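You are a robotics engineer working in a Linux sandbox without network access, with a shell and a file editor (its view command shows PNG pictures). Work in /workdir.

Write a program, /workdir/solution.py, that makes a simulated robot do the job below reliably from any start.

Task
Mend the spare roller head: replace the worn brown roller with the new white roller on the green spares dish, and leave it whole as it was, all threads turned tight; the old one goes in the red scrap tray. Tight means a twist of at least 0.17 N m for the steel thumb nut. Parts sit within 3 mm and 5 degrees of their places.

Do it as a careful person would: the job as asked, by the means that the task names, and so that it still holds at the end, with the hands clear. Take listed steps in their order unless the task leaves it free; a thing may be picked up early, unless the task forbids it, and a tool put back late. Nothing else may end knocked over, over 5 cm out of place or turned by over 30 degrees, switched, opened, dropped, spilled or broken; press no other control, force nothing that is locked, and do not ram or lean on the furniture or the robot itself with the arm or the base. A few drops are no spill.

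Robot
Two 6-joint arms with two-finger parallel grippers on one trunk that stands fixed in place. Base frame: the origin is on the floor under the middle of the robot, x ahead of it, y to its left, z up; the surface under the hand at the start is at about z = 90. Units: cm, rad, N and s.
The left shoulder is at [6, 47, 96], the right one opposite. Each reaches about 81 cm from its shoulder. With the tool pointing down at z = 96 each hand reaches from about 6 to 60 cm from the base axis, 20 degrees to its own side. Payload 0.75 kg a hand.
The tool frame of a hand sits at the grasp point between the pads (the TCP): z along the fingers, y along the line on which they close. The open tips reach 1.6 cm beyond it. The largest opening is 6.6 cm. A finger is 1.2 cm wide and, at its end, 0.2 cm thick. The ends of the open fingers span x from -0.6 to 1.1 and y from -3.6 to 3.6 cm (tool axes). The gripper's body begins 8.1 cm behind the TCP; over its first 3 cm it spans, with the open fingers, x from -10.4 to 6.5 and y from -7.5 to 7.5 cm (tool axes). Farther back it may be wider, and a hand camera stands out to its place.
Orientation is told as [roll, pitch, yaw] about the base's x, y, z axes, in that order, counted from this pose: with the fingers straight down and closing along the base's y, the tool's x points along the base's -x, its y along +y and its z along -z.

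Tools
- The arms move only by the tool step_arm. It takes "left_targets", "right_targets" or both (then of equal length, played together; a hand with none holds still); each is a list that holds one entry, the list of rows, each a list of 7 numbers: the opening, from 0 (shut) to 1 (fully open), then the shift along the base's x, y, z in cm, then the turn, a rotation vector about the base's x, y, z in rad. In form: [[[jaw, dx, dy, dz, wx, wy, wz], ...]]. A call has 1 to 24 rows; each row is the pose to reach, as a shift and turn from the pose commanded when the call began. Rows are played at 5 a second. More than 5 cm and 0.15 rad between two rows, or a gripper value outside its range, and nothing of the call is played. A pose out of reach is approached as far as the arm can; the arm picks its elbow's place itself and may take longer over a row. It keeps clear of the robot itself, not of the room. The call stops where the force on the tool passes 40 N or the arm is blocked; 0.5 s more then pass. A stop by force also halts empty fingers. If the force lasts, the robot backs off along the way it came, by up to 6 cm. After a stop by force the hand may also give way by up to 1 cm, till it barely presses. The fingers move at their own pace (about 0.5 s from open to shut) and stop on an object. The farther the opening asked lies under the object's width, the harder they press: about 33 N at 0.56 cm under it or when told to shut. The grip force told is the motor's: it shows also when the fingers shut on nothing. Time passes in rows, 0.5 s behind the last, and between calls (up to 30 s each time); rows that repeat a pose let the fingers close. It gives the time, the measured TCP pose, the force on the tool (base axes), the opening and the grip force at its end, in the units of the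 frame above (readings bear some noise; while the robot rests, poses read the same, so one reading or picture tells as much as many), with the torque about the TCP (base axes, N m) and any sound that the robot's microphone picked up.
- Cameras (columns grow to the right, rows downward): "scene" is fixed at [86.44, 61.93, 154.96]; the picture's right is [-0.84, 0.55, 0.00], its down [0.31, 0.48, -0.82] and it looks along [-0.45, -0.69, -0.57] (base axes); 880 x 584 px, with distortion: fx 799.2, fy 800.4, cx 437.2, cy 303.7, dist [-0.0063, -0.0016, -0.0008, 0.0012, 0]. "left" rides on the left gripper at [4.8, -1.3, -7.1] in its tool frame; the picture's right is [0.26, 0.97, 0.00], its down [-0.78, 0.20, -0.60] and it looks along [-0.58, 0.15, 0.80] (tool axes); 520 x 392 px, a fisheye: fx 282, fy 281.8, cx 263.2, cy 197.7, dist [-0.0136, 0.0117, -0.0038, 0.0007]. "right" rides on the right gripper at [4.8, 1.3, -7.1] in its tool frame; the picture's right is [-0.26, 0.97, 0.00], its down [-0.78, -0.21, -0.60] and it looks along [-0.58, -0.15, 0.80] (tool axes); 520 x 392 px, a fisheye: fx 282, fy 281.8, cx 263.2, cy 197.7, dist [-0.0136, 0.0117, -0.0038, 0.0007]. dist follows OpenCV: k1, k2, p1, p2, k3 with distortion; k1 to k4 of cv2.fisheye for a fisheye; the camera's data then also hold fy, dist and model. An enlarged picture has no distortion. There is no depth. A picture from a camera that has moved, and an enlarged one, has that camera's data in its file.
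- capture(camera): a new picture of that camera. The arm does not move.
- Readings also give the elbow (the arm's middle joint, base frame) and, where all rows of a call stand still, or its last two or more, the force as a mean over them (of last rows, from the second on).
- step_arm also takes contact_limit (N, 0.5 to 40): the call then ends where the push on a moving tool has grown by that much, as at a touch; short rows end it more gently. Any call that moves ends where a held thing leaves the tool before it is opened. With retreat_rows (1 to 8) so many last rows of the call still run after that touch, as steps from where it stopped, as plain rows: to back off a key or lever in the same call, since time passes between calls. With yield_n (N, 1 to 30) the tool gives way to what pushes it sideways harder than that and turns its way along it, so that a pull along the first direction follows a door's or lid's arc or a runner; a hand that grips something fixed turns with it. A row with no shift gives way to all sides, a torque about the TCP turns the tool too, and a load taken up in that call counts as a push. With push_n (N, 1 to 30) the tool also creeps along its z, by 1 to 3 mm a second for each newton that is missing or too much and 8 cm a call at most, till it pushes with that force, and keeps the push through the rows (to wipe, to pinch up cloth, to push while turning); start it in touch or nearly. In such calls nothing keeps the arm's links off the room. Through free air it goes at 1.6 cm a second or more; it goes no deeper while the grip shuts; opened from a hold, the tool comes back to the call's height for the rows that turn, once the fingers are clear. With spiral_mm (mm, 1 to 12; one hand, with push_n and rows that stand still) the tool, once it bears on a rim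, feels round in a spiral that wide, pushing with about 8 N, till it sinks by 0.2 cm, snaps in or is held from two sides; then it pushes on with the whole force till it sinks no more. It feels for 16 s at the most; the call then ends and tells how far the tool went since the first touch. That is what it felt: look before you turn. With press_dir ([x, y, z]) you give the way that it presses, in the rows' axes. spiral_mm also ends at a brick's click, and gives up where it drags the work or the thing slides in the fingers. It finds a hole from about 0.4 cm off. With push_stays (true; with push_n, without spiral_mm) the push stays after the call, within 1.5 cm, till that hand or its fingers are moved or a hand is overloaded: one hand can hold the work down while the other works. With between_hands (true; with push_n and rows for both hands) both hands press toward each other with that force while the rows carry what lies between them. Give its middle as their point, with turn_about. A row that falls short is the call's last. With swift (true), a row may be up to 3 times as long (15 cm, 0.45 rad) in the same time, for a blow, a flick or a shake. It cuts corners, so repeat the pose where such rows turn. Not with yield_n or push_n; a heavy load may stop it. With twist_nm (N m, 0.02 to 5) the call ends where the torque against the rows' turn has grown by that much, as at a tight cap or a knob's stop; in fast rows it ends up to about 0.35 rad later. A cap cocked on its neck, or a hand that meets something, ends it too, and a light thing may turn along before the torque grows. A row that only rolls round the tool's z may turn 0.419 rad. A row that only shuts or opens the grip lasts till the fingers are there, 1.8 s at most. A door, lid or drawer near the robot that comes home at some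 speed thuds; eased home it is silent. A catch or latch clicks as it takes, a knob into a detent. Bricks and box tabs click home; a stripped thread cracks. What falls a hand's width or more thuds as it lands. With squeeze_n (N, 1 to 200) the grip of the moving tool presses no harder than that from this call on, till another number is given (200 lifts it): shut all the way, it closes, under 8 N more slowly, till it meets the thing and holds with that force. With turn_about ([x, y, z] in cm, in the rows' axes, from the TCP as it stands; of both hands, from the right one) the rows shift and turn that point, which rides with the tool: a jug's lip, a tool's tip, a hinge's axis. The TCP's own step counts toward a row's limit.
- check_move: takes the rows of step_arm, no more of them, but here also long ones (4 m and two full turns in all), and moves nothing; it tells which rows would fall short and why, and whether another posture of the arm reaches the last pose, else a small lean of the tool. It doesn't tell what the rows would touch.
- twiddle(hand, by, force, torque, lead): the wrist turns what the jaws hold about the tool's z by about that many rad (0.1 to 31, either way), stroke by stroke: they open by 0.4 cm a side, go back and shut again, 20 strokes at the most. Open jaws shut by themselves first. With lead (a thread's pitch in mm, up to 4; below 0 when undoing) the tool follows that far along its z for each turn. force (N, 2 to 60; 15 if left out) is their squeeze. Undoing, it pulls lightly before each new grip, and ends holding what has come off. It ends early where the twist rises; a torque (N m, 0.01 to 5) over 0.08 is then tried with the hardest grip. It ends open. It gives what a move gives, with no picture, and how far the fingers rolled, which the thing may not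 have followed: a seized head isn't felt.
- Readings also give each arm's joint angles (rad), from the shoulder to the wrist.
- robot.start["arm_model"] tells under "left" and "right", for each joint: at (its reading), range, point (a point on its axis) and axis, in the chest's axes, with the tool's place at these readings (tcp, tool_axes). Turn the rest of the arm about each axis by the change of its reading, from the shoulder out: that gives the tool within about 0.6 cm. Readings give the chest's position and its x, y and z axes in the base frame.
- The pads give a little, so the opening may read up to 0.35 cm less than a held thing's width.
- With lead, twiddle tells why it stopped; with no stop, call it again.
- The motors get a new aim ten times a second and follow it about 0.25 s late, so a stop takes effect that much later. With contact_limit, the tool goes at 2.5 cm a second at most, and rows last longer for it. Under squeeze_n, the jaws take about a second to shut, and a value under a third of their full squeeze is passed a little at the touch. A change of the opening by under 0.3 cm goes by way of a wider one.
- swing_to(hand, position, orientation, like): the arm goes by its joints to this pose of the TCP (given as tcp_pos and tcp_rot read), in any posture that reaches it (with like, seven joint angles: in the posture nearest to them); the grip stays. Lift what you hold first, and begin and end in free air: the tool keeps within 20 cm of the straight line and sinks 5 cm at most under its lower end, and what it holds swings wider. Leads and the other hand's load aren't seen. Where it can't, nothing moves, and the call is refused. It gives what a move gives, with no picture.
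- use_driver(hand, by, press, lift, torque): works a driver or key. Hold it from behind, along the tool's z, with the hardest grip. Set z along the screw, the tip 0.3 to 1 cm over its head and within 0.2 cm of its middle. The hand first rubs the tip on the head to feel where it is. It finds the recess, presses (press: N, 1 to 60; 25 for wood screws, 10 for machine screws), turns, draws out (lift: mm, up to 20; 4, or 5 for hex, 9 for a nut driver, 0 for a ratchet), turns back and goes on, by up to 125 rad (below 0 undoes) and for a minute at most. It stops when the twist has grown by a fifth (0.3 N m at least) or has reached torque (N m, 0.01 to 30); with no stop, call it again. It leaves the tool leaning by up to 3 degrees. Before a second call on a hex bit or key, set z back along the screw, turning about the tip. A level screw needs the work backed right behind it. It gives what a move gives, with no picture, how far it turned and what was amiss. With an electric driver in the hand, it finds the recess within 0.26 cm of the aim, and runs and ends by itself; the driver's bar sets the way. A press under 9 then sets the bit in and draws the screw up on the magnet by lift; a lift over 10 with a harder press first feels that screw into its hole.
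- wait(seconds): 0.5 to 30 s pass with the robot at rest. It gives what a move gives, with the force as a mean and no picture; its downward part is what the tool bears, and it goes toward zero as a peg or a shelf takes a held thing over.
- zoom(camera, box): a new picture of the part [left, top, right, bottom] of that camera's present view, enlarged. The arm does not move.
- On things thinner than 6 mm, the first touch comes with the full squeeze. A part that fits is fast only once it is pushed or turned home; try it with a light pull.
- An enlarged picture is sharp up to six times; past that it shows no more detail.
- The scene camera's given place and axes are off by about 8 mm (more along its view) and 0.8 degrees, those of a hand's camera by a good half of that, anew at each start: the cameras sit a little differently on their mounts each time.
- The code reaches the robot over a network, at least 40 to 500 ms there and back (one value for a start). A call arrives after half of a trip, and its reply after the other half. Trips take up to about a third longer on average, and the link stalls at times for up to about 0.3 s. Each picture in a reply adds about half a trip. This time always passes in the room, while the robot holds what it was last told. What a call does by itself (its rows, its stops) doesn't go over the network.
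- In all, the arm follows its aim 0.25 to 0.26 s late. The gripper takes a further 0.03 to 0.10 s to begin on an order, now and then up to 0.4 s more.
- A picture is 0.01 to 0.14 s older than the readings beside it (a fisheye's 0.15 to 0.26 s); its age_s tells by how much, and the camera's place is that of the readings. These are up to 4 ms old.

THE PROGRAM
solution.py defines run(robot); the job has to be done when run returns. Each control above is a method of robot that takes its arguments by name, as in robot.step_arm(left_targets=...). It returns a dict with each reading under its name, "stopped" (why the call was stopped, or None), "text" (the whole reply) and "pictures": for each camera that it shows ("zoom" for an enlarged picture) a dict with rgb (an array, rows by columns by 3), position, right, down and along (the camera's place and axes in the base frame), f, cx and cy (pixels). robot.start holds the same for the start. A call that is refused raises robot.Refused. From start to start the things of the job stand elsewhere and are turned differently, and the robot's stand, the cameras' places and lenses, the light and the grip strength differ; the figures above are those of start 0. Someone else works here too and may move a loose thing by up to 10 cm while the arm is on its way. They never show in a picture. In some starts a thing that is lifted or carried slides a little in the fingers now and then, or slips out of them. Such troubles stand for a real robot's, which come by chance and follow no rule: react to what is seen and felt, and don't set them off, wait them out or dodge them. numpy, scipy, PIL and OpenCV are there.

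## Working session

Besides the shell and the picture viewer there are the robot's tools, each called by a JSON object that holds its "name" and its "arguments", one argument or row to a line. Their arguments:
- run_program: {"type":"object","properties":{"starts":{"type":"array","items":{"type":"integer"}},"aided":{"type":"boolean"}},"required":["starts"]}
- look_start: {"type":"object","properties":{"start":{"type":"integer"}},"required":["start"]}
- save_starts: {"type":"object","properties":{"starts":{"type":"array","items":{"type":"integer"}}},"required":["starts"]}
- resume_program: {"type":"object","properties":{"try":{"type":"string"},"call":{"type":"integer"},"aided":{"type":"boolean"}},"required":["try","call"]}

Start 0 reads:
time_s: 0.0
left_tcp_pos: [30.04, 18.92, 112.38]
left_tcp_rot: [0.014, 0.012, -0.002]
left_contact_force: [0.1, 0.2, 0.6]
left_torque: [0.0, 0.02, 0.0]
left_gripper_width: 6.63
left_grasp_force: 0.0
left_joint angles: [0.862, 0.073, 0.0, 1.267, 0.0, 1.82, 0.86]
left_elbow: [11.39, 40.74, 125.42]
right_tcp_pos: [28.0, -6.97, 112.21]
right_tcp_rot: [-0.018, 0.012, 0.009]
right_contact_force: [-0.7, 0.2, 0.2]
right_torque: [-0.03, -0.01, 0.01]
right_gripper_width: 6.58
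right_grasp_force: 0.1
right_joint angles: [1.066, 0.456, 0.0, 0.71, 0.003, 1.998, 1.059]
right_elbow: [14.95, -30.8, 120.39]
chest position: [0.0, 0.01, 96.01]
chest axes: [[1.0, 0.0, 0.0], [0.0, 1.0, 0.0], [0.0, 0.0, 1.0]]
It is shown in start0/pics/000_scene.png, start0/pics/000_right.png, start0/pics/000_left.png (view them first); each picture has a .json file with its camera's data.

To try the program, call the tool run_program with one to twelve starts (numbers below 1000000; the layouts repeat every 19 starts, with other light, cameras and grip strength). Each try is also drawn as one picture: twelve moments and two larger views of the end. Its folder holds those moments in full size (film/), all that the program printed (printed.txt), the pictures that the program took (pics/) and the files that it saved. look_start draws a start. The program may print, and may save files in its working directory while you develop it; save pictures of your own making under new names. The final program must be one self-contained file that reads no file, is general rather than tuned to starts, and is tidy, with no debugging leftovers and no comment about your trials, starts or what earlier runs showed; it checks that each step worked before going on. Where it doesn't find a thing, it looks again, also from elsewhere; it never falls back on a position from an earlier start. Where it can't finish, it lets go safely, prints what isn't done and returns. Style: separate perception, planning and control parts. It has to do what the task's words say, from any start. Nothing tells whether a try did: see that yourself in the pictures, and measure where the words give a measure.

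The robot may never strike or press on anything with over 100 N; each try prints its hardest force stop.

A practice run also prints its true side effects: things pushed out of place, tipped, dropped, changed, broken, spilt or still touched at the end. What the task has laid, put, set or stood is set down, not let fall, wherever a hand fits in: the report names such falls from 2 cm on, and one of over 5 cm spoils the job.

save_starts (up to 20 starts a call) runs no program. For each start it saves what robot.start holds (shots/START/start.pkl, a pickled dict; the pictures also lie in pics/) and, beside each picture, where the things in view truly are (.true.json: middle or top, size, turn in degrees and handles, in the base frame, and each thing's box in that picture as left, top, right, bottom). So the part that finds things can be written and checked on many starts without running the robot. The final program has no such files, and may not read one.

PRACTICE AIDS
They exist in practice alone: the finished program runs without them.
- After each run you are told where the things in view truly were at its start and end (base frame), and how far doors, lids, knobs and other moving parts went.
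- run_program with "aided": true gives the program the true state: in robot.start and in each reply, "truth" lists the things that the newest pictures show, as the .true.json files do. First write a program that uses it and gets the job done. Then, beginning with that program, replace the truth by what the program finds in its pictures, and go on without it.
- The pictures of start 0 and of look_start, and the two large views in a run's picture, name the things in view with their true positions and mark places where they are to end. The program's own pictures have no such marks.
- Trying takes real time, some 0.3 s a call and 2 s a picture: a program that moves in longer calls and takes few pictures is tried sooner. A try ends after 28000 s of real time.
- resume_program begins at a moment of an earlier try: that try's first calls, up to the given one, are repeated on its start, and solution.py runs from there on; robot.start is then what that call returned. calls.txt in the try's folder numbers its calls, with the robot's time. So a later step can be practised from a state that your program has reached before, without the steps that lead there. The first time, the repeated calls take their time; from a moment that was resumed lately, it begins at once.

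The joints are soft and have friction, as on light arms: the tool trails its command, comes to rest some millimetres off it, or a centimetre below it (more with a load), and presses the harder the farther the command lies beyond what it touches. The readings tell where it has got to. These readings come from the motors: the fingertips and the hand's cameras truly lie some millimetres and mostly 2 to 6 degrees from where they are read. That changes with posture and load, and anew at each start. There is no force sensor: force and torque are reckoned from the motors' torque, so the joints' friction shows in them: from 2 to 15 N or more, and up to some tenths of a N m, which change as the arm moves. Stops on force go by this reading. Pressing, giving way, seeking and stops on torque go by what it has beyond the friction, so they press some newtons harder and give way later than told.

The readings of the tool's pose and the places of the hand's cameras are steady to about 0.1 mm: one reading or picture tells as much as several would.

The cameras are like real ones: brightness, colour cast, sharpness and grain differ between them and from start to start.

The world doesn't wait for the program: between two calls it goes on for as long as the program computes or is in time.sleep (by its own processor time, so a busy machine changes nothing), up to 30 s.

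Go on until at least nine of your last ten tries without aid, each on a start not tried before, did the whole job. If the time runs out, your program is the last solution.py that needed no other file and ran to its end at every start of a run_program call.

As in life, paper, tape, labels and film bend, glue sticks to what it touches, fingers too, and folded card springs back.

```bash
cd /workdir; ls -laR . | head -50; cat start0/pics/*.json; nproc; free -g; python3 -V; python3 -c "import cv2, scipy, numpy; print(cv2.__version__, scipy.__version__, numpy.__version__)"; pip list 2>/dev/null
```

```text
.:
total 16
drwxr-xr-x  4 agent agent 4096 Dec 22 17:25 .
drwxr-xr-x 22 root  root  4096 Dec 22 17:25 ..
drwxr-xr-x  2 agent agent 4096 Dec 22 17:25 pics
drwxr-xr-x  3 agent agent 4096 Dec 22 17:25 start0

./pics:
total 8
drwxr-xr-x 2 agent agent 4096 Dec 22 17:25 .
drwxr-xr-x 4 agent agent 4096 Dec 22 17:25 ..

./start0:
total 12
drwxr-xr-x 3 agent agent 4096 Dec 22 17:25 .
drwxr-xr-x 4 agent agent 4096 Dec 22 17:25 ..
drwxr-xr-x 2 agent agent 4096 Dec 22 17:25 pics

./start0/pics:
total 1180
drwxr-xr-x 2 agent agent   4096 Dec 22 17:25 .
drwxr-xr-x 3 agent agent   4096 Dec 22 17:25 ..
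-rw-r--r-- 1 agent agent    273 Jan  1  1970 000_left.json
-rw-r--r-- 1 agent agent 292514 Jan  1  1970 000_left.png
-rw-r--r-- 1 agent agent    273 Jan  1  1970 000_right.json
-rw-r--r-- 1 agent agent 266031 Jan  1  1970 000_right.png
-rw-r--r-- 1 agent agent    276 Jan  1  1970 000_scene.json
-rw-r--r-- 1 agent agent 626364 Jan  1  1970 000_scene.png
{"position": [25.33, 17.46, 119.58], "right": [-0.2535, 0.9672, 0.0172], "down": [0.7842, 0.1951, 0.5891], "along": [0.5663, 0.1628, -0.8079], "f": 282.0, "cx": 263.2, "cy": 197.7, "fy": 281.8, "dist": [-0.0136, 0.0117, -0.0038, 0.0007], "model": "fisheye", "age_s": 0.218}{"position": [23.19, -5.57, 119.26], "right": [0.2479, 0.9686, -0.0203], "down": [0.7851, -0.1886, 0.59], "along": [0.5676, -0.1622, -0.8072], "f": 282.0, "cx": 263.2, "cy": 197.7, "fy": 281.8, "dist": [-0.0136, 0.0117, -0.0038, 0.0007], "model": "fisheye", "age_s": 0.205}{"position": [86.44, 61.93, 154.96], "right": [-0.8368, 0.5475, 0.0], "down": [0.3136, 0.4794, -0.8197], "along": [-0.4488, -0.6859, -0.5729], "f": 799.2, "cx": 437.2, "cy": 303.7, "fy": 800.4, "dist": [-0.0063, -0.0016, -0.0008, 0.0012, 0], "model": "radial", "age_s": 0.095}2
               total        used        free      shared  buff/cache   available
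Mem:               3           0           3           0           0           3
Swap:              0           0           0
Python 3.13.15
4.12.0 1.16.1 2.3.5
```

View /workdir/start0/pics/000_scene.png

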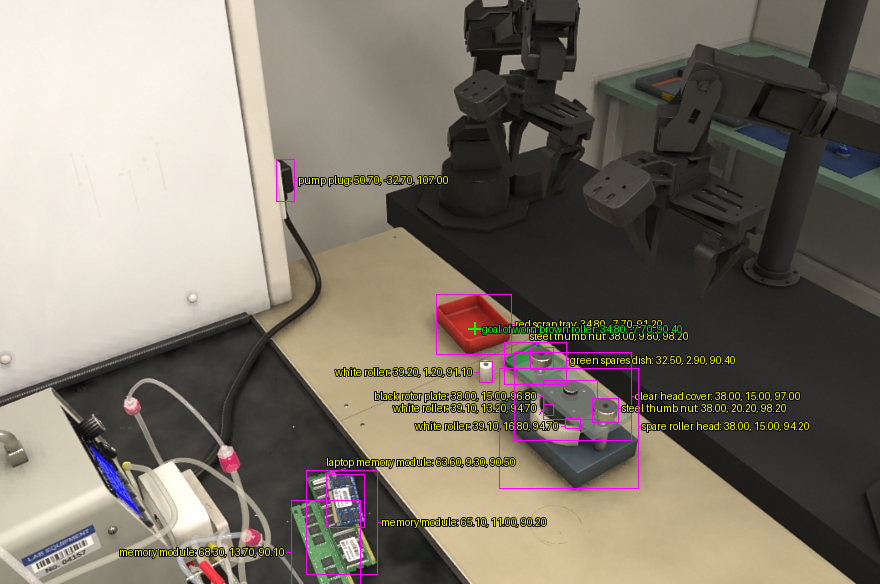

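View /workdir/start0/pics/000_right.png

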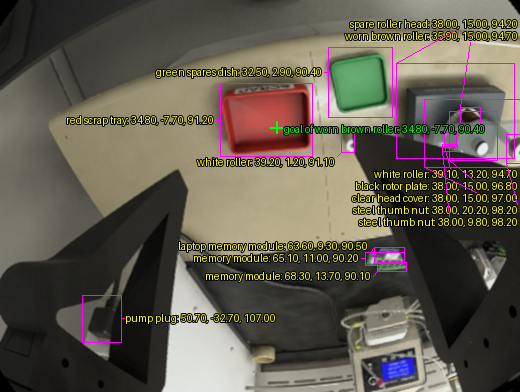

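View /workdir/start0/pics/000_left.png

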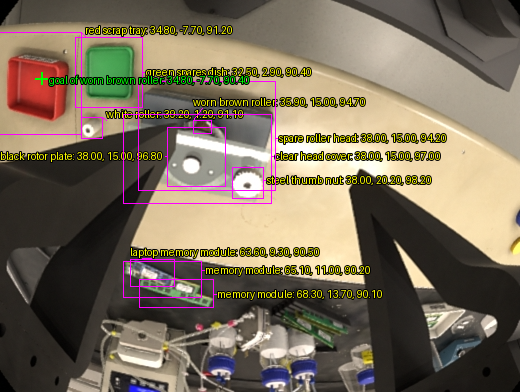

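{"name": "save_starts", "arguments": {
  "starts": [0,1,2,3,4,5,6,7,8,9,10,11,12,13,14,15,16,17,18]
}}

```text
shots/0: start.pkl, pics/000_scene.true.json, pics/000_right.true.json, pics/000_left.true.json
shots/1: start.pkl, pics/000_scene.true.json, pics/000_right.true.json, pics/000_left.true.json
shots/2: start.pkl, pics/000_scene.true.json, pics/000_right.true.json, pics/000_left.true.json
shots/3: start.pkl, pics/000_scene.true.json, pics/000_right.true.json, pics/000_left.true.json
shots/4: start.pkl, pics/000_scene.true.json, pics/000_right.true.json, pics/000_left.true.json
shots/5: start.pkl, pics/000_scene.true.json, pics/000_right.true.json, pics/000_left.true.json
shots/6: start.pkl, pics/000_scene.true.json, pics/000_right.true.json, pics/000_left.true.json
shots/7: start.pkl, pics/000_scene.true.json, pics/000_right.true.json, pics/000_left.true.json
shots/8: start.pkl, pics/000_scene.true.json, pics/000_right.true.json, pics/000_left.true.json
shots/9: start.pkl, pics/000_scene.true.json, pics/000_right.true.json, pics/000_left.true.json
shots/10: start.pkl, pics/000_scene.true.json, pics/000_right.true.json, pics/000_left.true.json
shots/11: start.pkl, pics/000_scene.true.json, pics/000_right.true.json, pics/000_left.true.json
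shots/12: start.pkl, pics/000_scene.true.json, pics/000_right.true.json, pics/000_left.true.json
shots/13: start.pkl, pics/000_scene.true.json, pics/000_right.true.json, pics/000_left.true.json
shots/14: start.pkl, pics/000_scene.true.json, pics/000_right.true.json, pics/000_left.true.json
shots/15: start.pkl, pics/000_scene.true.json, pics/000_right.true.json, pics/000_left.true.json
shots/16: start.pkl, pics/000_scene.true.json, pics/000_right.true.json, pics/000_left.true.json
shots/17: start.pkl, pics/000_scene.true.json, pics/000_right.true.json, pics/000_left.true.json
shots/18: start.pkl, pics/000_scene.true.json, pics/000_right.true.json, pics/000_left.true.json
```

{"name": "look_start", "arguments": {
  "start": 1
}}

```text
time_s: 0.0
left_tcp_pos: [27.93, 21.87, 112.41]
left_tcp_rot: [0.012, 0.012, -0.001]
left_contact_force: [0.0, 0.5, -0.8]
left_torque: [0.02, 0.03, 0.0]
left_gripper_width: 6.58
left_grasp_force: 0.0
left_joint angles: [0.853, -0.054, 0.0, 1.421, 0.0, 1.794, 0.852]
left_elbow: [8.62, 43.54, 126.27]
right_tcp_pos: [28.05, -6.91, 112.18]
right_tcp_rot: [-0.019, 0.01, 0.007]
right_contact_force: [1.2, 0.5, 0.3]
right_torque: [-0.02, 0.02, 0.04]
right_gripper_width: 6.6
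right_grasp_force: 0.0
right_joint angles: [1.068, 0.461, 0.0, 0.702, 0.0, 2.002, 1.061]
right_elbow: [14.89, -30.83, 120.17]
chest position: [0.01, 0.0, 95.99]
chest axes: [[1.0, 0.0, 0.0], [0.0, 1.0, 0.0], [0.0, 0.0, 1.0]]
pictures: runs/002_start1/pics/000_scene.png, runs/002_start1/pics/000_right.png, runs/002_start1/pics/000_left.png
```

```bash
cd /workdir; ls -R shots/0; cat shots/0/pics/000_scene.true.json; echo; python3 -c "
import pickle
d=pickle.load(open('shots/0/start.pkl','rb'))
for k,v in d.items():
    if k=='pictures':
        for c,p in v.items(): print(c,{a:(b if a!='rgb' else b.shape) for a,b in p.items()})
    else: print(k,repr(v))
"
```

```text
shots/0:
pics
start.pkl

shots/0/pics:
000_left.json
000_left.png
000_left.true.json
000_right.json
000_right.png
000_right.true.json
000_scene.json
000_scene.png
000_scene.true.json
{"time_s": 0.0, "things": [{"name": "white roller", "centre": [39.2, 1.2, 91.1], "size": [1.6, 1.6, 2.2], "yaw": -51.0, "tilt": 0, "foot_top_z": [90.0, 92.2], "box": [479, 361, 492, 382]}, {"name": "white roller", "centre": [39.1, 13.2, 94.7], "size": [1.6, 1.6, 2.2], "yaw": -90.0, "tilt": 0, "foot_top_z": [93.6, 95.8], "box": [543, 404, 553, 415]}, {"name": "white roller", "centre": [39.1, 16.8, 94.7], "size": [1.6, 1.6, 2.2], "yaw": -90.0, "tilt": 0, "foot_top_z": [93.6, 95.8], "box": [565, 418, 580, 428]}, {"name": "black rotor plate", "centre": [38.0, 15.0, 96.8], "size": [5.8, 5.8, 2.0], "yaw": -90.0, "tilt": 0, "foot_top_z": [95.8, 97.8], "box": [543, 380, 597, 419]}, {"name": "clear head cover", "centre": [38.0, 15.0, 97.0], "size": [13.2, 5.4, 0.9], "yaw": -90.0, "tilt": 0, "foot_top_z": [96.5, 97.4], "box": [514, 352, 631, 440]}, {"name": "steel thumb nut", "centre": [38.0, 20.2, 98.2], "size": [2.5, 2.5, 1.6], "yaw":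 -90.0, "tilt": 0, "foot_top_z": [97.4, 99.0], "box": [592, 398, 618, 422]}, {"name": "steel thumb nut", "centre": [38.0, 9.8, 98.2], "size": [2.5, 2.5, 1.6], "yaw": -90.0, "tilt": 0, "foot_top_z": [97.4, 99.0], "box": [530, 347, 553, 369]}, {"name": "worn brown roller", "centre": [35.9, 15.0, 94.7], "size": [1.6, 1.6, 2.2], "yaw": -90.0, "tilt": 0, "foot_top_z": [93.6, 95.8]}, {"name": "red scrap tray", "top": [34.8, -7.7, 90.4], "size": [8.2, 6.2], "yaw": -96.0}, {"name": "red scrap tray", "centre": [34.8, -7.7, 91.2], "size": [9.0, 7.0, 2.5], "yaw": -96.0, "tilt": 0, "foot_top_z": [90.0, 92.5], "box": [436, 294, 511, 354]}, {"name": "spare roller head", "centre": [38.0, 15.0, 94.2], "size": [13.5, 9.0, 8.4], "yaw": -90.0, "tilt": 0, "foot_top_z": [90.0, 98.4], "box": [499, 368, 638, 488]}, {"name": "green spares dish", "centre": [32.5, 2.9, 90.4], "size": [6.0, 6.0, 0.9], "yaw": -85.0, "tilt": 0, "foot_top_z": [90.0, 90.9], "box": [504, 342, 566, 384]}, {"name": "pump plug", "centre": [50.7, -32.7, 107.0], "size": [3.6, 4.0, 4.5], "yaw": -90.0, "tilt": 90, "foot_top_z": [105.0, 109.0], "box": [276, 159, 294, 201]}, {"name": "laptop memory module", "centre": [63.6, 9.3, 90.5], "size": [6.8, 3.0, 0.3], "yaw": 72.0, "tilt": 2, "foot_top_z": [90.2, 90.7], "box": [326, 474, 364, 527]}, {"name": "memory module", "centre": [65.1, 11.0, 90.2], "size": [13.3, 3.2, 0.3], "yaw": -99.0, "tilt": 2, "foot_top_z": [90.0, 90.5], "box": [306, 470, 377, 574]}, {"name": "memory module", "centre": [68.3, 13.7, 90.1], "size": [13.3, 3.0, 0.2], "yaw": -99.0, "tilt": 0, "foot_top_z": [90.0, 90.2], "box": [291, 500, 360, 609]}]}
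stopped None
text 'time_s: 0.0\nleft_tcp_pos: [30.04, 18.92, 112.38]\nleft_tcp_rot: [0.014, 0.012, -0.002]\nleft_contact_force: [0.1, 0.2, 0.6]\nleft_torque: [0.0, 0.02, 0.0]\nleft_gripper_width: 6.63\nleft_grasp_force: 0.0\nleft_joint angles: [0.862, 0.073, 0.0, 1.267, 0.0, 1.82, 0.86]\nleft_elbow: [11.39, 40.74, 125.42]\nright_tcp_pos: [28.0, -6.97, 112.21]\nright_tcp_rot: [-0.018, 0.012, 0.009]\nright_contact_force: [-0.7, 0.2, 0.2]\nright_torque: [-0.03, -0.01, 0.01]\nright_gripper_width: 6.58\nright_grasp_force: 0.1\nright_joint angles: [1.066, 0.456, 0.0, 0.71, 0.003, 1.998, 1.059]\nright_elbow: [14.95, -30.8, 120.39]\nchest position: [0.0, 0.01, 96.01]\nchest axes: [[1.0, 0.0, 0.0], [0.0, 1.0, 0.0], [0.0, 0.0, 1.0]]'
time_s 0.0
left_tcp_pos [30.04, 18.92, 112.38]
left_tcp_rot [0.014, 0.012, -0.002]
left_contact_force [0.1, 0.2, 0.6]
left_torque [0.0, 0.02, 0.0]
left_gripper_width 6.63
left_grasp_force 0.0
left_joint angles [0.862, 0.073, 0.0, 1.267, 0.0, 1.82, 0.86]
left_elbow [11.39, 40.74, 125.42]
right_tcp_pos [28.0, -6.97, 112.21]
right_tcp_rot [-0.018, 0.012, 0.009]
right_contact_force [-0.7, 0.2, 0.2]
right_torque [-0.03, -0.01, 0.01]
right_gripper_width 6.58
right_grasp_force 0.1
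right_joint angles [1.066, 0.456, 0.0, 0.71, 0.003, 1.998, 1.059]
right_elbow [14.95, -30.8, 120.39]
chest position [0.0, 0.01, 96.01]
chest axes [[1.0, 0.0, 0.0], [0.0, 1.0, 0.0], [0.0, 0.0, 1.0]]
scene {'position': array([ 86.44,  61.93, 154.96]), 'right': array([-0.8368,  0.5475,  0.    ]), 'down': array([ 0.3136,  0.4794, -0.8197]), 'along': array([-0.4488, -0.6859, -0.5729]), 'f': 799.2, 'cx': 437.2, 'cy': 303.7, 'fy': 800.4, 'dist': array([-0.0063, -0.0016, -0.0008,  0.0012,  0.    ]), 'model': 'radial', 'age_s': 0.095, 'rgb': (584, 880, 3)}
right {'position': array([ 23.19,  -5.57, 119.26]), 'right': array([ 0.2479,  0.9686, -0.0203]), 'down': array([ 0.7851, -0.1886,  0.59  ]), 'along': array([ 0.5676, -0.1622, -0.8072]), 'f': 282.0, 'cx': 263.2, 'cy': 197.7, 'fy': 281.8, 'dist': array([-0.0136,  0.0117, -0.0038,  0.0007]), 'model': 'fisheye', 'age_s': 0.205, 'rgb': (392, 520, 3)}
left {'position': array([ 25.33,  17.46, 119.58]), 'right': array([-0.2535,  0.9672,  0.0172]), 'down': array([0.7842, 0.1951, 0.5891]), 'along': array([ 0.5663,  0.1628, -0.8079]), 'f': 282.0, 'cx': 263.2, 'cy': 197.7, 'fy': 281.8, 'dist': array([-0.0136,  0.0117, -0.0038,  0.0007]), 'model': 'fisheye', 'age_s': 0.218, 'rgb': (392, 520, 3)}
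arm_model {'left': {'at': [0.86307, 0.0733, 0.0, 1.26711, 0.00052, 1.82038, 0.85992], 'range': [[-3.05433, 3.05433], [-1.81514, 1.22173], [0.0, 0.0], [0.03491, 3.10669], [-3.05433, 3.05433], [-1.8326, 2.19911], [-3.05433, 3.05433]], 'point': [[6.0, 47.0, -4.8], [6.0, 47.0, 0.0], [6.0, 47.0, 0.0], [11.29, 40.82, 29.48], [23.95, 26.03, 34.05], [30.28, 18.63, 36.34], [30.14, 18.78, 25.86]], 'axis': [[0.0, 0.0, -1.0], [0.7598, 0.6502, 0.0], [0.0, 0.0, 0.0], [0.7598, 0.6502, 0.0], [-0.633, 0.7397, -0.2285], [0.7599, 0.6501, -0.0005], [0.0128, -0.0142, 0.9998]], 'slides': [False, False, False, False, False, False, False], 'tcp': [30.03, 18.91, 16.37], 'tool_axes': [[-0.9999, 0.0023, 0.012], [0.0025, 0.9999, 0.0142], [-0.012, 0.0142, -0.9998]]}, 'right': {'at': [1.06675, 0.45518, 0.0, 0.71, 0.00279, 1.99788, 1.05872], 'range': [[-3.05433, 3.05433], [-1.81514, 1.22173], [0.0, 0.0], [0.03491, 3.10669], [-3.05433, 3.05433], [-1.8326, 2.19911], [-3.05433, 3.05433]], 'point': [[6.0, -47.0, -4.81], [6.0, -47.0, 0.0], [6.0, -47.0, 0.0], [14.95, -30.77, 24.33], [23.83, -14.68, 32.22], [28.27, -6.63, 36.17], [28.13, -6.82, 25.7]], 'axis': [[0.0, 0.0, 1.0], [-0.8756, 0.483, 0.0], [0.0, 0.0, 0.0], [-0.8756, 0.483, 0.0], [0.4438, 0.8046, 0.3946], [-0.8762, 0.482, 0.0026], [-0.0126, -0.0175, -0.9998]], 'slides': [False, False, False, False, False, False, False], 'tcp': [28.02, -6.98, 16.2], 'tool_axes': [[-0.9999, -0.0083, 0.0119], [-0.0085, 0.9998, -0.0174], [-0.0118, -0.0175, -0.9998]]}}
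```

View /workdir/runs/002_start1/pics/000_scene.png

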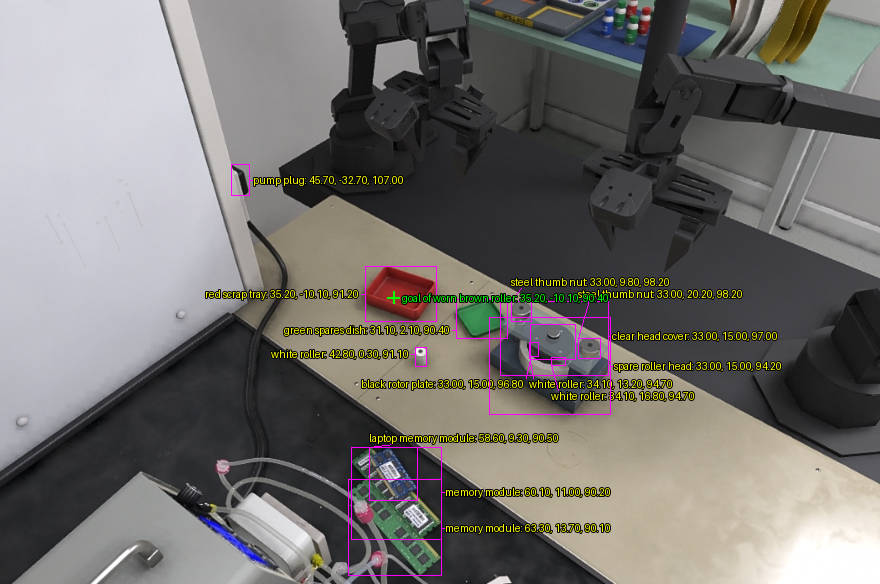

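```bash
cd /workdir; cat > tab.py <<'E'
import json,pickle,sys
import numpy as np
for s in range(19):
    T={}
    for c in ['scene','left','right']:
        for t in json.load(open(f'shots/{s}/pics/000_{c}.true.json'))['things']:
            if 'centre' in t: T[(t['name'],tuple(t['centre']))]=t
    d=pickle.load(open(f'shots/{s}/start.pkl','rb'))
    print('---',s,d['left_tcp_pos'],d['right_tcp_pos'],d['scene']['position'], d['arm_model']['left']['point'][1], d['chest position'])
    for (n,c),t in sorted(T.items()):
        if 'memory' in n or 'plug' in n: continue
        print('  ',n,c,t['size'],t['yaw'],t['tilt'])
E
python3 tab.py
```

```text
Traceback (most recent call last):
  File "/workdir/tab.py", line 9, in <module>
    print('---',s,d['left_tcp_pos'],d['right_tcp_pos'],d['scene']['position'], d['arm_model']['left']['point'][1], d['chest position'])
                                                       ~^^^^^^^^^
KeyError: 'scene'
```

```bash
cd /workdir; sed -i "s/d\['scene'\]\['position'\]/d['pictures']['scene']['position']/" tab.py; python3 tab.py
```

```text
--- 0 [30.04, 18.92, 112.38] [28.0, -6.97, 112.21] [ 86.44  61.93 154.96] [6.0, 47.0, 0.0] [0.0, 0.01, 96.01]
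   black rotor plate (38.0, 15.0, 96.8) [5.8, 5.8, 2.0] -90.0 0
   clear head cover (38.0, 15.0, 97.0) [13.2, 5.4, 0.9] -90.0 0
   green spares dish (32.5, 2.9, 90.4) [6.0, 6.0, 0.9] -85.0 0
   red scrap tray (34.8, -7.7, 91.2) [9.0, 7.0, 2.5] -96.0 0
   spare roller head (38.0, 15.0, 94.2) [13.5, 9.0, 8.4] -90.0 0
   steel thumb nut (38.0, 9.8, 98.2) [2.5, 2.5, 1.6] -90.0 0
   steel thumb nut (38.0, 20.2, 98.2) [2.5, 2.5, 1.6] -90.0 0
   white roller (39.1, 13.2, 94.7) [1.6, 1.6, 2.2] -90.0 0
   white roller (39.1, 16.8, 94.7) [1.6, 1.6, 2.2] -90.0 0
   white roller (39.2, 1.2, 91.1) [1.6, 1.6, 2.2] -51.0 0
   worn brown roller (35.9, 15.0, 94.7) [1.6, 1.6, 2.2] -90.0 0
--- 1 [27.93, 21.87, 112.41] [28.05, -6.91, 112.18] [ 88.61  42.   163.78] [6.0, 47.0, 0.0] [0.01, 0.0, 95.99]
   black rotor plate (33.0, 15.0, 96.8) [5.8, 5.8, 2.0] -90.0 0
   clear head cover (33.0, 15.0, 97.0) [13.2, 5.4, 0.9] -90.0 0
   green spares dish (31.1, 2.1, 90.4) [6.0, 6.0, 0.9] -116.0 0
   red scrap tray (35.2, -10.1, 91.2) [9.0, 7.0, 2.5] -76.0 0
   spare roller head (33.0, 15.0, 94.2) [13.5, 9.0, 8.4] -90.0 0
   steel thumb nut (33.0, 9.8, 98.2) [2.5, 2.5, 1.6] -90.0 0
   steel thumb nut (33.0, 20.2, 98.2) [2.5, 2.5, 1.6] -90.0 0
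   white roller (34.1, 13.2, 94.7) [1.6, 1.6, 2.2] -90.0 0
   white roller (34.1, 16.8, 94.7) [1.6, 1.6, 2.2] -90.0 0
   white roller (42.8, 0.3, 91.1) [1.6, 1.6, 2.2] 45.0 0
   worn brown roller (30.9, 15.0, 94.7) [1.6, 1.6, 2.2] -90.0 0
--- 2 [34.81, 29.83, 112.36] [28.6, -4.41, 112.14] [ 55.2   72.21 154.1 ] [6.0, 47.0, 0.0] [-0.02, 0.01, 96.01]
   black rotor plate (33.0, 15.0, 96.8) [5.8, 5.8, 2.0] -90.0 0
   clear head cover (33.0, 15.0, 97.0) [13.2, 5.4, 0.9] -90.0 0
   flow cell (66.8, 27.2, 94.3) [7.0, 9.6, 8.6] -112.0 0
   green spares dish (29.5, 2.5, 90.4) [6.0, 6.0, 0.9] -90.0 0
   red scrap tray (42.6, -8.2, 91.2) [9.0, 7.0, 2.5] -70.0 0
   spare roller head (33.0, 15.0, 94.2) [13.5, 9.0, 8.4] -90.0 0
   steel thumb nut (33.0, 9.8, 98.2) [2.5, 2.5, 1.6] -90.0 0
   steel thumb nut (33.0, 20.2, 98.2) [2.5, 2.5, 1.6] -90.0 0
   white roller (34.1, 16.8, 94.7) [1.6, 1.6, 2.2] -90.0 0
   white roller (36.3, 2.5, 91.1) [1.6, 1.6, 2.2] -154.0 0
   worn brown roller (30.9, 15.0, 94.7) [1.6, 1.6, 2.2] -90.0 0
--- 3 [29.43, 19.74, 112.33] [27.05, -10.22, 112.26] [  4.34 -60.15 121.86] [6.0, 47.0, 0.0] [-0.0, 0.02, 96.01]
   black rotor plate (43.0, 10.0, 96.8) [5.8, 5.8, 2.0] -90.0 0
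   clear head cover (43.0, 10.0, 97.0) [13.2, 5.4, 0.9] -90.0 0
   green spares dish (39.1, -8.5, 90.4) [6.0, 6.0, 0.9] -91.0 0
   red scrap tray (50.6, -6.7, 91.2) [9.0, 7.0, 2.5] -119.0 0
   spare roller head (43.0, 10.0, 94.2) [13.5, 9.0, 8.4] -90.0 0
   steel thumb nut (43.0, 4.8, 98.2) [2.5, 2.5, 1.6] -90.0 0
   steel thumb nut (43.0, 15.2, 98.2) [2.5, 2.5, 1.6] -90.0 0
   white roller (41.4, -0.9, 91.1) [1.6, 1.6, 2.2] 18.0 0
   white roller (44.1, 8.2, 94.7) [1.6, 1.6, 2.2] -90.0 0
   white roller (44.1, 11.8, 94.7) [1.6, 1.6, 2.2] -90.0 0
   worn brown roller (40.9, 10.0, 94.7) [1.6, 1.6, 2.2] -90.0 0
--- 4 [27.03, 10.6, 112.2] [27.48, -8.93, 112.22] [ 16.43  -2.69 184.97] [6.0, 47.0, 0.0] [-0.01, 0.01, 96.01]
   black rotor plate (38.0, 5.0, 96.8) [5.8, 5.8, 2.0] -90.0 0
   clear head cover (38.0, 5.0, 97.0) [13.2, 5.4, 0.9] -90.0 0
   green spares dish (37.0, -7.7, 90.4) [6.0, 6.0, 0.9] -101.0 0
   red scrap tray (37.4, -17.9, 91.2) [9.0, 7.0, 2.5] -90.0 0
   spare roller head (38.0, 5.0, 94.2) [13.5, 9.0, 8.4] -90.0 0
   steel thumb nut (38.0, -0.2, 98.2) [2.5, 2.5, 1.6] -90.0 0
   steel thumb nut (38.0, 10.2, 98.2) [2.5, 2.5, 1.6] -90.0 0
   white roller (49.3, 10.4, 91.1) [1.6, 1.6, 2.2] 84.0 0
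   worn brown roller (35.9, 5.0, 94.7) [1.6, 1.6, 2.2] -90.0 0
--- 5 [30.78, 28.46, 114.6] [30.01, -46.95, 115.6] [ 30.56  82.62 190.92] [6.0, 47.0, 0.0] [-0.0, -0.01, 96.0]
   black rotor plate (48.0, 20.0, 96.8) [5.8, 5.8, 2.0] -90.0 0
   clear head cover (48.0, 20.0, 97.0) [13.2, 5.4, 0.9] -90.0 0
   green spares dish (45.3, 7.8, 90.4) [6.0, 6.0, 0.9] -86.0 0
   red scrap tray (50.7, -3.1, 91.2) [9.0, 7.0, 2.5] -86.0 0
   spare roller head (48.0, 20.0, 94.2) [13.5, 9.0, 8.4] -90.0 0
   steel thumb nut (48.0, 14.8, 98.2) [2.5, 2.5, 1.6] -90.0 0
   steel thumb nut (48.0, 25.2, 98.2) [2.5, 2.5, 1.6] -90.0 0
   white roller (52.9, 7.2, 91.1) [1.6, 1.6, 2.2] 156.0 0
   worn brown roller (45.9, 20.0, 94.7) [1.6, 1.6, 2.2] -90.0 0
--- 6 [26.01, 12.89, 115.4] [27.82, -7.85, 112.18] [ 83.93  73.88 123.62] [6.0, 47.0, 0.0] [-0.01, 0.01, 96.0]
   black rotor plate (43.0, 10.0, 96.8) [5.8, 5.8, 2.0] -90.0 0
   clear head cover (43.0, 10.0, 97.0) [13.2, 5.4, 0.9] -90.0 0
   green spares dish (39.6, -6.2, 90.4) [6.0, 6.0, 0.9] -84.0 0
   red scrap tray (49.3, -10.1, 91.2) [9.0, 7.0, 2.5] -101.0 0
   spare roller head (43.0, 10.0, 94.2) [13.5, 9.0, 8.4] -90.0 0
   steel thumb nut (43.0, 4.8, 98.2) [2.5, 2.5, 1.6] -90.0 0
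   steel thumb nut (43.0, 15.2, 98.2) [2.5, 2.5, 1.6] -90.0 0
   white roller (44.1, 8.2, 94.7) [1.6, 1.6, 2.2] -90.0 0
   white roller (44.1, 11.8, 94.7) [1.6, 1.6, 2.2] -90.0 0
   white roller (53.4, 11.9, 91.1) [1.6, 1.6, 2.2] 167.0 0
   worn brown roller (40.9, 10.0, 94.7) [1.6, 1.6, 2.2] -90.0 0
--- 7 [26.15, 12.49, 112.3] [25.81, -13.07, 112.29] [-13.49 -99.98 134.86] [6.0, 47.0, 0.0] [0.02, 0.02, 95.99]
   black rotor plate (38.0, 5.0, 96.8) [5.8, 5.8, 2.0] -90.0 0
   clear head cover (38.0, 5.0, 97.0) [13.2, 5.4, 0.9] -90.0 0
   green spares dish (34.5, -7.5, 90.4) [6.0, 6.0, 0.9] -90.0 0
   red scrap tray (44.3, -7.6, 91.2) [9.0, 7.0, 2.5] 171.0 0
   spare roller head (38.0, 5.0, 94.2) [13.5, 9.0, 8.4] -90.0 0
   steel thumb nut (38.0, -0.2, 98.2) [2.5, 2.5, 1.6] -90.0 0
   steel thumb nut (38.0, 10.2, 98.2) [2.5, 2.5, 1.6] -90.0 0
   white roller (33.4, -13.2, 91.1) [1.6, 1.6, 2.2] 141.0 0
   white roller (39.1, 3.2, 94.7) [1.6, 1.6, 2.2] -90.0 0
   white roller (39.1, 6.8, 94.7) [1.6, 1.6, 2.2] -90.0 0
   worn brown roller (35.9, 5.0, 94.7) [1.6, 1.6, 2.2] -90.0 0
--- 8 [30.39, 18.23, 112.3] [28.93, -3.62, 112.11] [ 82.42  65.82 151.75] [6.0, 47.0, 0.0] [0.01, 0.01, 95.99]
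   black rotor plate (43.0, 10.0, 96.8) [5.8, 5.8, 2.0] -90.0 0
   clear head cover (43.0, 10.0, 97.0) [13.2, 5.4, 0.9] -90.0 0
   green spares dish (44.0, -2.1, 90.4) [6.0, 6.0, 0.9] -90.0 0
   red scrap tray (42.8, -13.9, 91.2) [9.0, 7.0, 2.5] -55.0 0
   spare roller head (43.0, 10.0, 94.2) [13.5, 9.0, 8.4] -90.0 0
   steel thumb nut (43.0, 4.8, 98.2) [2.5, 2.5, 1.6] -90.0 0
   steel thumb nut (43.0, 15.2, 98.2) [2.5, 2.5, 1.6] -90.0 0
   white roller (44.1, 8.2, 94.7) [1.6, 1.6, 2.2] -90.0 0
   white roller (44.1, 11.8, 94.7) [1.6, 1.6, 2.2] -90.0 0
   white roller (56.2, 19.2, 91.1) [1.6, 1.6, 2.2] -111.0 0
--- 9 [32.06, 26.97, 112.43] [30.03, -47.03, 115.62] [-23.6   33.26 123.53] [6.0, 47.0, 0.0] [-0.01, 0.0, 96.0]
   black rotor plate (48.0, 15.0, 96.8) [5.8, 5.8, 2.0] -90.0 0
   clear head cover (48.0, 15.0, 97.0) [13.2, 5.4, 0.9] -90.0 0
   green spares dish (46.5, 3.3, 90.4) [6.0, 6.0, 0.9] -97.0 0
   spare roller head (48.0, 15.0, 94.2) [13.5, 9.0, 8.4] -90.0 0
   steel thumb nut (48.0, 9.8, 98.2) [2.5, 2.5, 1.6] -90.0 0
   steel thumb nut (48.0, 20.2, 98.2) [2.5, 2.5, 1.6] -90.0 0
   white roller (42.6, 24.7, 91.1) [1.6, 1.6, 2.2] -114.0 0
   white roller (49.1, 13.2, 94.7) [1.6, 1.6, 2.2] -90.0 0
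   white roller (49.1, 16.8, 94.7) [1.6, 1.6, 2.2] -90.0 0
   worn brown roller (45.9, 15.0, 94.7) [1.6, 1.6, 2.2] -90.0 0
--- 10 [26.13, 12.55, 112.25] [27.16, -9.9, 112.23] [ 83.87  79.11 181.74] [6.0, 47.0, 0.0] [0.0, -0.0, 96.01]
   black rotor plate (33.0, 5.0, 96.8) [5.8, 5.8, 2.0] -90.0 0
   clear head cover (33.0, 5.0, 97.0) [13.2, 5.4, 0.9] -90.0 0
   green spares dish (27.7, -12.0, 90.4) [6.0, 6.0, 0.9] -89.0 0
   red scrap tray (42.1, -9.5, 91.2) [9.0, 7.0, 2.5] -101.0 0
   spare roller head (33.0, 5.0, 94.2) [13.5, 9.0, 8.4] -90.0 0
   steel thumb nut (33.0, -0.2, 98.2) [2.5, 2.5, 1.6] -90.0 0
   steel thumb nut (33.0, 10.2, 98.2) [2.5, 2.5, 1.6] -90.0 0
   white roller (34.1, 3.2, 94.7) [1.6, 1.6, 2.2] -90.0 0
   white roller (34.1, 6.8, 94.7) [1.6, 1.6, 2.2] -90.0 0
   white roller (48.5, 3.3, 91.1) [1.6, 1.6, 2.2] 56.0 0
   worn brown roller (30.9, 5.0, 94.7) [1.6, 1.6, 2.2] -90.0 0
--- 11 [28.76, 20.74, 115.42] [28.72, -4.46, 111.44] [102.42  44.66 163.65] [6.0, 47.0, 0.0] [-0.0, 0.01, 95.98]
   black rotor plate (48.0, 15.0, 96.8) [5.8, 5.8, 2.0] -90.0 0
   clear head cover (48.0, 15.0, 97.0) [13.2, 5.4, 0.9] -90.0 0
   green spares dish (53.1, 1.5, 90.4) [6.0, 6.0, 0.9] -111.0 0
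   red scrap tray (52.5, -10.4, 91.2) [9.0, 7.0, 2.5] -64.0 0
   spare roller head (48.0, 15.0, 94.2) [13.5, 9.0, 8.4] -90.0 0
   steel thumb nut (48.0, 9.8, 98.2) [2.5, 2.5, 1.6] -90.0 0
   steel thumb nut (48.0, 20.2, 98.2) [2.5, 2.5, 1.6] -90.0 0
   white roller (49.1, 13.2, 94.7) [1.6, 1.6, 2.2] -90.0 0
   white roller (49.1, 16.8, 94.7) [1.6, 1.6, 2.2] -90.0 0
   white roller (59.6, 25.3, 91.1) [1.6, 1.6, 2.2] -25.0 0
   worn brown roller (45.9, 15.0, 94.7) [1.6, 1.6, 2.2] -90.0 0
--- 12 [35.44, 41.08, 114.67] [30.03, -46.95, 115.62] [-18.95  28.2  211.73] [6.0, 47.0, 0.0] [-0.0, 0.02, 95.99]
   black rotor plate (43.0, 20.0, 96.8) [5.8, 5.8, 2.0] -90.0 0
   clear head cover (43.0, 20.0, 97.0) [13.2, 5.4, 0.9] -90.0 0
   green spares dish (46.8, 7.3, 90.4) [6.0, 6.0, 0.9] -63.0 0
   spare roller head (43.0, 20.0, 94.2) [13.5, 9.0, 8.4] -90.0 0
   steel thumb nut (43.0, 14.8, 98.2) [2.5, 2.5, 1.6] -90.0 0
   steel thumb nut (43.0, 25.2, 98.2) [2.5, 2.5, 1.6] -90.0 0
   white roller (39.0, 33.5, 91.1) [1.6, 1.6, 2.2] 112.0 0
   worn brown roller (40.9, 20.0, 94.7) [1.6, 1.6, 2.2] -90.0 0
--- 13 [31.0, 17.2, 112.32] [28.46, -4.94, 112.19] [ 70.98  40.24 174.59] [6.0, 47.0, 0.0] [-0.02, -0.0, 95.99]
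   black rotor plate (38.0, 10.0, 96.8) [5.8, 5.8, 2.0] -90.0 0
   clear head cover (38.0, 10.0, 97.0) [13.2, 5.4, 0.9] -90.0 0
   flow cell (71.8, 22.2, 94.3) [7.0, 9.6, 8.6] -112.0 0
   green spares dish (33.3, -7.0, 90.4) [6.0, 6.0, 0.9] -89.0 0
   red scrap tray (43.3, -12.4, 91.2) [9.0, 7.0, 2.5] -75.0 0
   spare roller head (38.0, 10.0, 94.2) [13.5, 9.0, 8.4] -90.0 0
   steel thumb nut (38.0, 4.8, 98.2) [2.5, 2.5, 1.6] -90.0 0
   steel thumb nut (38.0, 15.2, 98.2) [2.5, 2.5, 1.6] -90.0 0
   white roller (35.1, -0.3, 91.1) [1.6, 1.6, 2.2] -5.0 0
   white roller (39.1, 11.8, 94.7) [1.6, 1.6, 2.2] -90.0 0
   worn brown roller (35.9, 10.0, 94.7) [1.6, 1.6, 2.2] -90.0 0
--- 14 [28.98, 20.44, 114.76] [28.26, -6.12, 112.18] [ 20.3   -5.57 186.57] [6.0, 47.0, 0.0] [-0.02, -0.01, 96.01]
   black rotor plate (43.0, 15.0, 96.8) [5.8, 5.8, 2.0] -90.0 0
   clear head cover (43.0, 15.0, 97.0) [13.2, 5.4, 0.9] -90.0 0
   green spares dish (47.3, 0.1, 90.4) [6.0, 6.0, 0.9] -85.0 0
   red scrap tray (40.6, -10.5, 91.2) [9.0, 7.0, 2.5] -95.0 0
   spare roller head (43.0, 15.0, 94.2) [13.5, 9.0, 8.4] -90.0 0
   steel thumb nut (43.0, 9.8, 98.2) [2.5, 2.5, 1.6] -90.0 0
   steel thumb nut (43.0, 20.2, 98.2) [2.5, 2.5, 1.6] -90.0 0
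   white roller (39.1, 1.8, 91.1) [1.6, 1.6, 2.2] -67.0 0
   worn brown roller (40.9, 15.0, 94.7) [1.6, 1.6, 2.2] -90.0 0
--- 15 [28.51, 21.08, 115.96] [30.02, -47.03, 115.62] [ -5.58  25.46 167.87] [6.0, 47.0, 0.0] [-0.01, 0.0, 96.0]
   black rotor plate (33.0, 15.0, 96.8) [5.8, 5.8, 2.0] -90.0 0
   clear head cover (33.0, 15.0, 97.0) [13.2, 5.4, 0.9] -90.0 0
   green spares dish (32.5, -2.0, 90.4) [6.0, 6.0, 0.9] -99.0 0
   luer collar (72.0, 20.4, 113.6) [1.2, 1.2, 1.2] -92.0 163
   luer socket (72.1, 20.2, 114.5) [0.8, 0.8, 0.6] -92.0 163
   red scrap tray (42.8, -1.3, 91.2) [9.0, 7.0, 2.5] -66.0 0
   spare roller head (33.0, 15.0, 94.2) [13.5, 9.0, 8.4] -90.0 0
   steel thumb nut (33.0, 9.8, 98.2) [2.5, 2.5, 1.6] -90.0 0
   steel thumb nut (33.0, 20.2, 98.2) [2.5, 2.5, 1.6] -90.0 0
   white roller (47.3, 8.2, 91.1) [1.6, 1.6, 2.2] 112.0 0
   worn brown roller (30.9, 15.0, 94.7) [1.6, 1.6, 2.2] -90.0 0
--- 16 [27.69, 8.7, 112.25] [27.04, -10.35, 114.8] [ 25.72 -53.73 172.87] [6.0, 47.0, 0.0] [-0.0, -0.01, 95.99]
   black rotor plate (38.0, 5.0, 96.8) [5.8, 5.8, 2.0] -90.0 0
   clear head cover (38.0, 5.0, 97.0) [13.2, 5.4, 0.9] -90.0 0
   green spares dish (32.8, -7.0, 90.4) [6.0, 6.0, 0.9] -84.0 0
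   red scrap tray (46.1, -20.0, 91.2) [9.0, 7.0, 2.5] -101.0 0
   spare roller head (38.0, 5.0, 94.2) [13.5, 9.0, 8.4] -90.0 0
   steel thumb nut (38.0, -0.2, 98.2) [2.5, 2.5, 1.6] -90.0 0
   steel thumb nut (38.0, 10.2, 98.2) [2.5, 2.5, 1.6] -90.0 0
   white roller (38.5, -16.6, 91.1) [1.6, 1.6, 2.2] 98.0 0
   worn brown roller (35.9, 5.0, 94.7) [1.6, 1.6, 2.2] -90.0 0
--- 17 [38.11, 42.99, 112.39] [30.03, -47.06, 115.6] [-39.61  55.   182.5 ] [6.0, 47.0, 0.0] [-0.0, 0.0, 95.99]
   black rotor plate (38.0, 20.0, 96.8) [5.8, 5.8, 2.0] -90.0 0
   clear head cover (38.0, 20.0, 97.0) [13.2, 5.4, 0.9] -90.0 0
   slotted board rack (69.4, 45.3, 91.5) [16.9, 6.1, 3.1] -116.0 0
   spare roller head (38.0, 20.0, 94.2) [13.5, 9.0, 8.4] -90.0 0
   steel thumb nut (38.0, 14.8, 98.2) [2.5, 2.5, 1.6] -90.0 0
   steel thumb nut (38.0, 25.2, 98.2) [2.5, 2.5, 1.6] -90.0 0
   white roller (39.1, 21.8, 94.7) [1.6, 1.6, 2.2] -90.0 0
   white roller (51.8, 19.2, 91.1) [1.6, 1.6, 2.2] 137.0 0
   worn brown roller (35.9, 20.0, 94.7) [1.6, 1.6, 2.2] -90.0 0
--- 18 [31.1, 33.85, 112.49] [30.02, -47.02, 115.64] [103.25  37.97 164.07] [6.0, 47.0, 0.0] [-0.0, -0.01, 96.01]
   black rotor plate (43.0, 20.0, 96.8) [5.8, 5.8, 2.0] -90.0 0
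   clear head cover (43.0, 20.0, 97.0) [13.2, 5.4, 0.9] -90.0 0
   green spares dish (40.1, 5.2, 90.4) [6.0, 6.0, 0.9] -94.0 0
   spare roller head (43.0, 20.0, 94.2) [13.5, 9.0, 8.4] -90.0 0
   steel thumb nut (43.0, 14.8, 98.2) [2.5, 2.5, 1.6] -90.0 0
   steel thumb nut (43.0, 25.2, 98.2) [2.5, 2.5, 1.6] -90.0 0
   white roller (35.5, 20.4, 91.1) [1.6, 1.6, 2.2] 62.0 0
   white roller (44.1, 18.2, 94.7) [1.6, 1.6, 2.2] -90.0 0
   white roller (44.1, 21.8, 94.7) [1.6, 1.6, 2.2] -90.0 0
```

```bash
cd /workdir; mkdir -p v; cat > mont.py <<'E'
import pickle,cv2,numpy as np
ims=[]
for s in range(19):
    d=pickle.load(open(f'shots/{s}/start.pkl','rb'))
    im=d['pictures']['scene']['rgb'][:,:,::-1].copy()
    print(s,im.shape,d['pictures']['scene']['f'],d['pictures']['left']['rgb'].shape,d['pictures']['left']['f'],d['pictures']['left']['dist'])
    im=cv2.resize(im,(500,332),interpolation=cv2.INTER_AREA)
    cv2.putText(im,str(s),(5,25),0,0.9,(0,255,255),2)
    ims.append(im)
ims.append(ims[0]*0)
cv2.imwrite('v/m.png',np.vstack([np.hstack(ims[i*4:i*4+4]) for i in range(5)]))
E
python3 mont.py
```

```text
0 (584, 880, 3) 799.2 (392, 520, 3) 282.0 [-0.0136  0.0117 -0.0038  0.0007]
1 (584, 880, 3) 683.9 (392, 520, 3) 282.0 [-0.0136  0.0117 -0.0038  0.0007]
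2 (584, 880, 3) 799.2 (392, 520, 3) 282.0 [-0.0136  0.0117 -0.0038  0.0007]
3 (584, 880, 3) 799.2 (392, 520, 3) 282.0 [-0.0136  0.0117 -0.0038  0.0007]
4 (584, 880, 3) 655.7 (392, 520, 3) 282.0 [-0.0136  0.0117 -0.0038  0.0007]
5 (584, 880, 3) 799.2 (392, 520, 3) 282.0 [-0.0136  0.0117 -0.0038  0.0007]
6 (584, 880, 3) 799.2 (392, 520, 3) 282.0 [-0.0136  0.0117 -0.0038  0.0007]
7 (584, 880, 3) 799.2 (392, 520, 3) 282.0 [-0.0136  0.0117 -0.0038  0.0007]
8 (584, 880, 3) 799.2 (392, 520, 3) 282.0 [-0.0136  0.0117 -0.0038  0.0007]
9 (584, 880, 3) 789.9 (392, 520, 3) 282.0 [-0.0136  0.0117 -0.0038  0.0007]
10 (584, 880, 3) 799.2 (392, 520, 3) 282.0 [-0.0136  0.0117 -0.0038  0.0007]
11 (584, 880, 3) 690.8 (392, 520, 3) 282.0 [-0.0136  0.0117 -0.0038  0.0007]
12 (584, 880, 3) 799.2 (392, 520, 3) 282.0 [-0.0136  0.0117 -0.0038  0.0007]
13 (584, 880, 3) 799.2 (392, 520, 3) 282.0 [-0.0136  0.0117 -0.0038  0.0007]
14 (584, 880, 3) 603.2 (392, 520, 3) 282.0 [-0.0136  0.0117 -0.0038  0.0007]
15 (584, 880, 3) 799.2 (392, 520, 3) 282.0 [-0.0136  0.0117 -0.0038  0.0007]
16 (584, 880, 3) 799.2 (392, 520, 3) 282.0 [-0.0136  0.0117 -0.0038  0.0007]
17 (584, 880, 3) 799.2 (392, 520, 3) 282.0 [-0.0136  0.0117 -0.0038  0.0007]
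18 (584, 880, 3) 595.1 (392, 520, 3) 282.0 [-0.0136  0.0117 -0.0038  0.0007]
```

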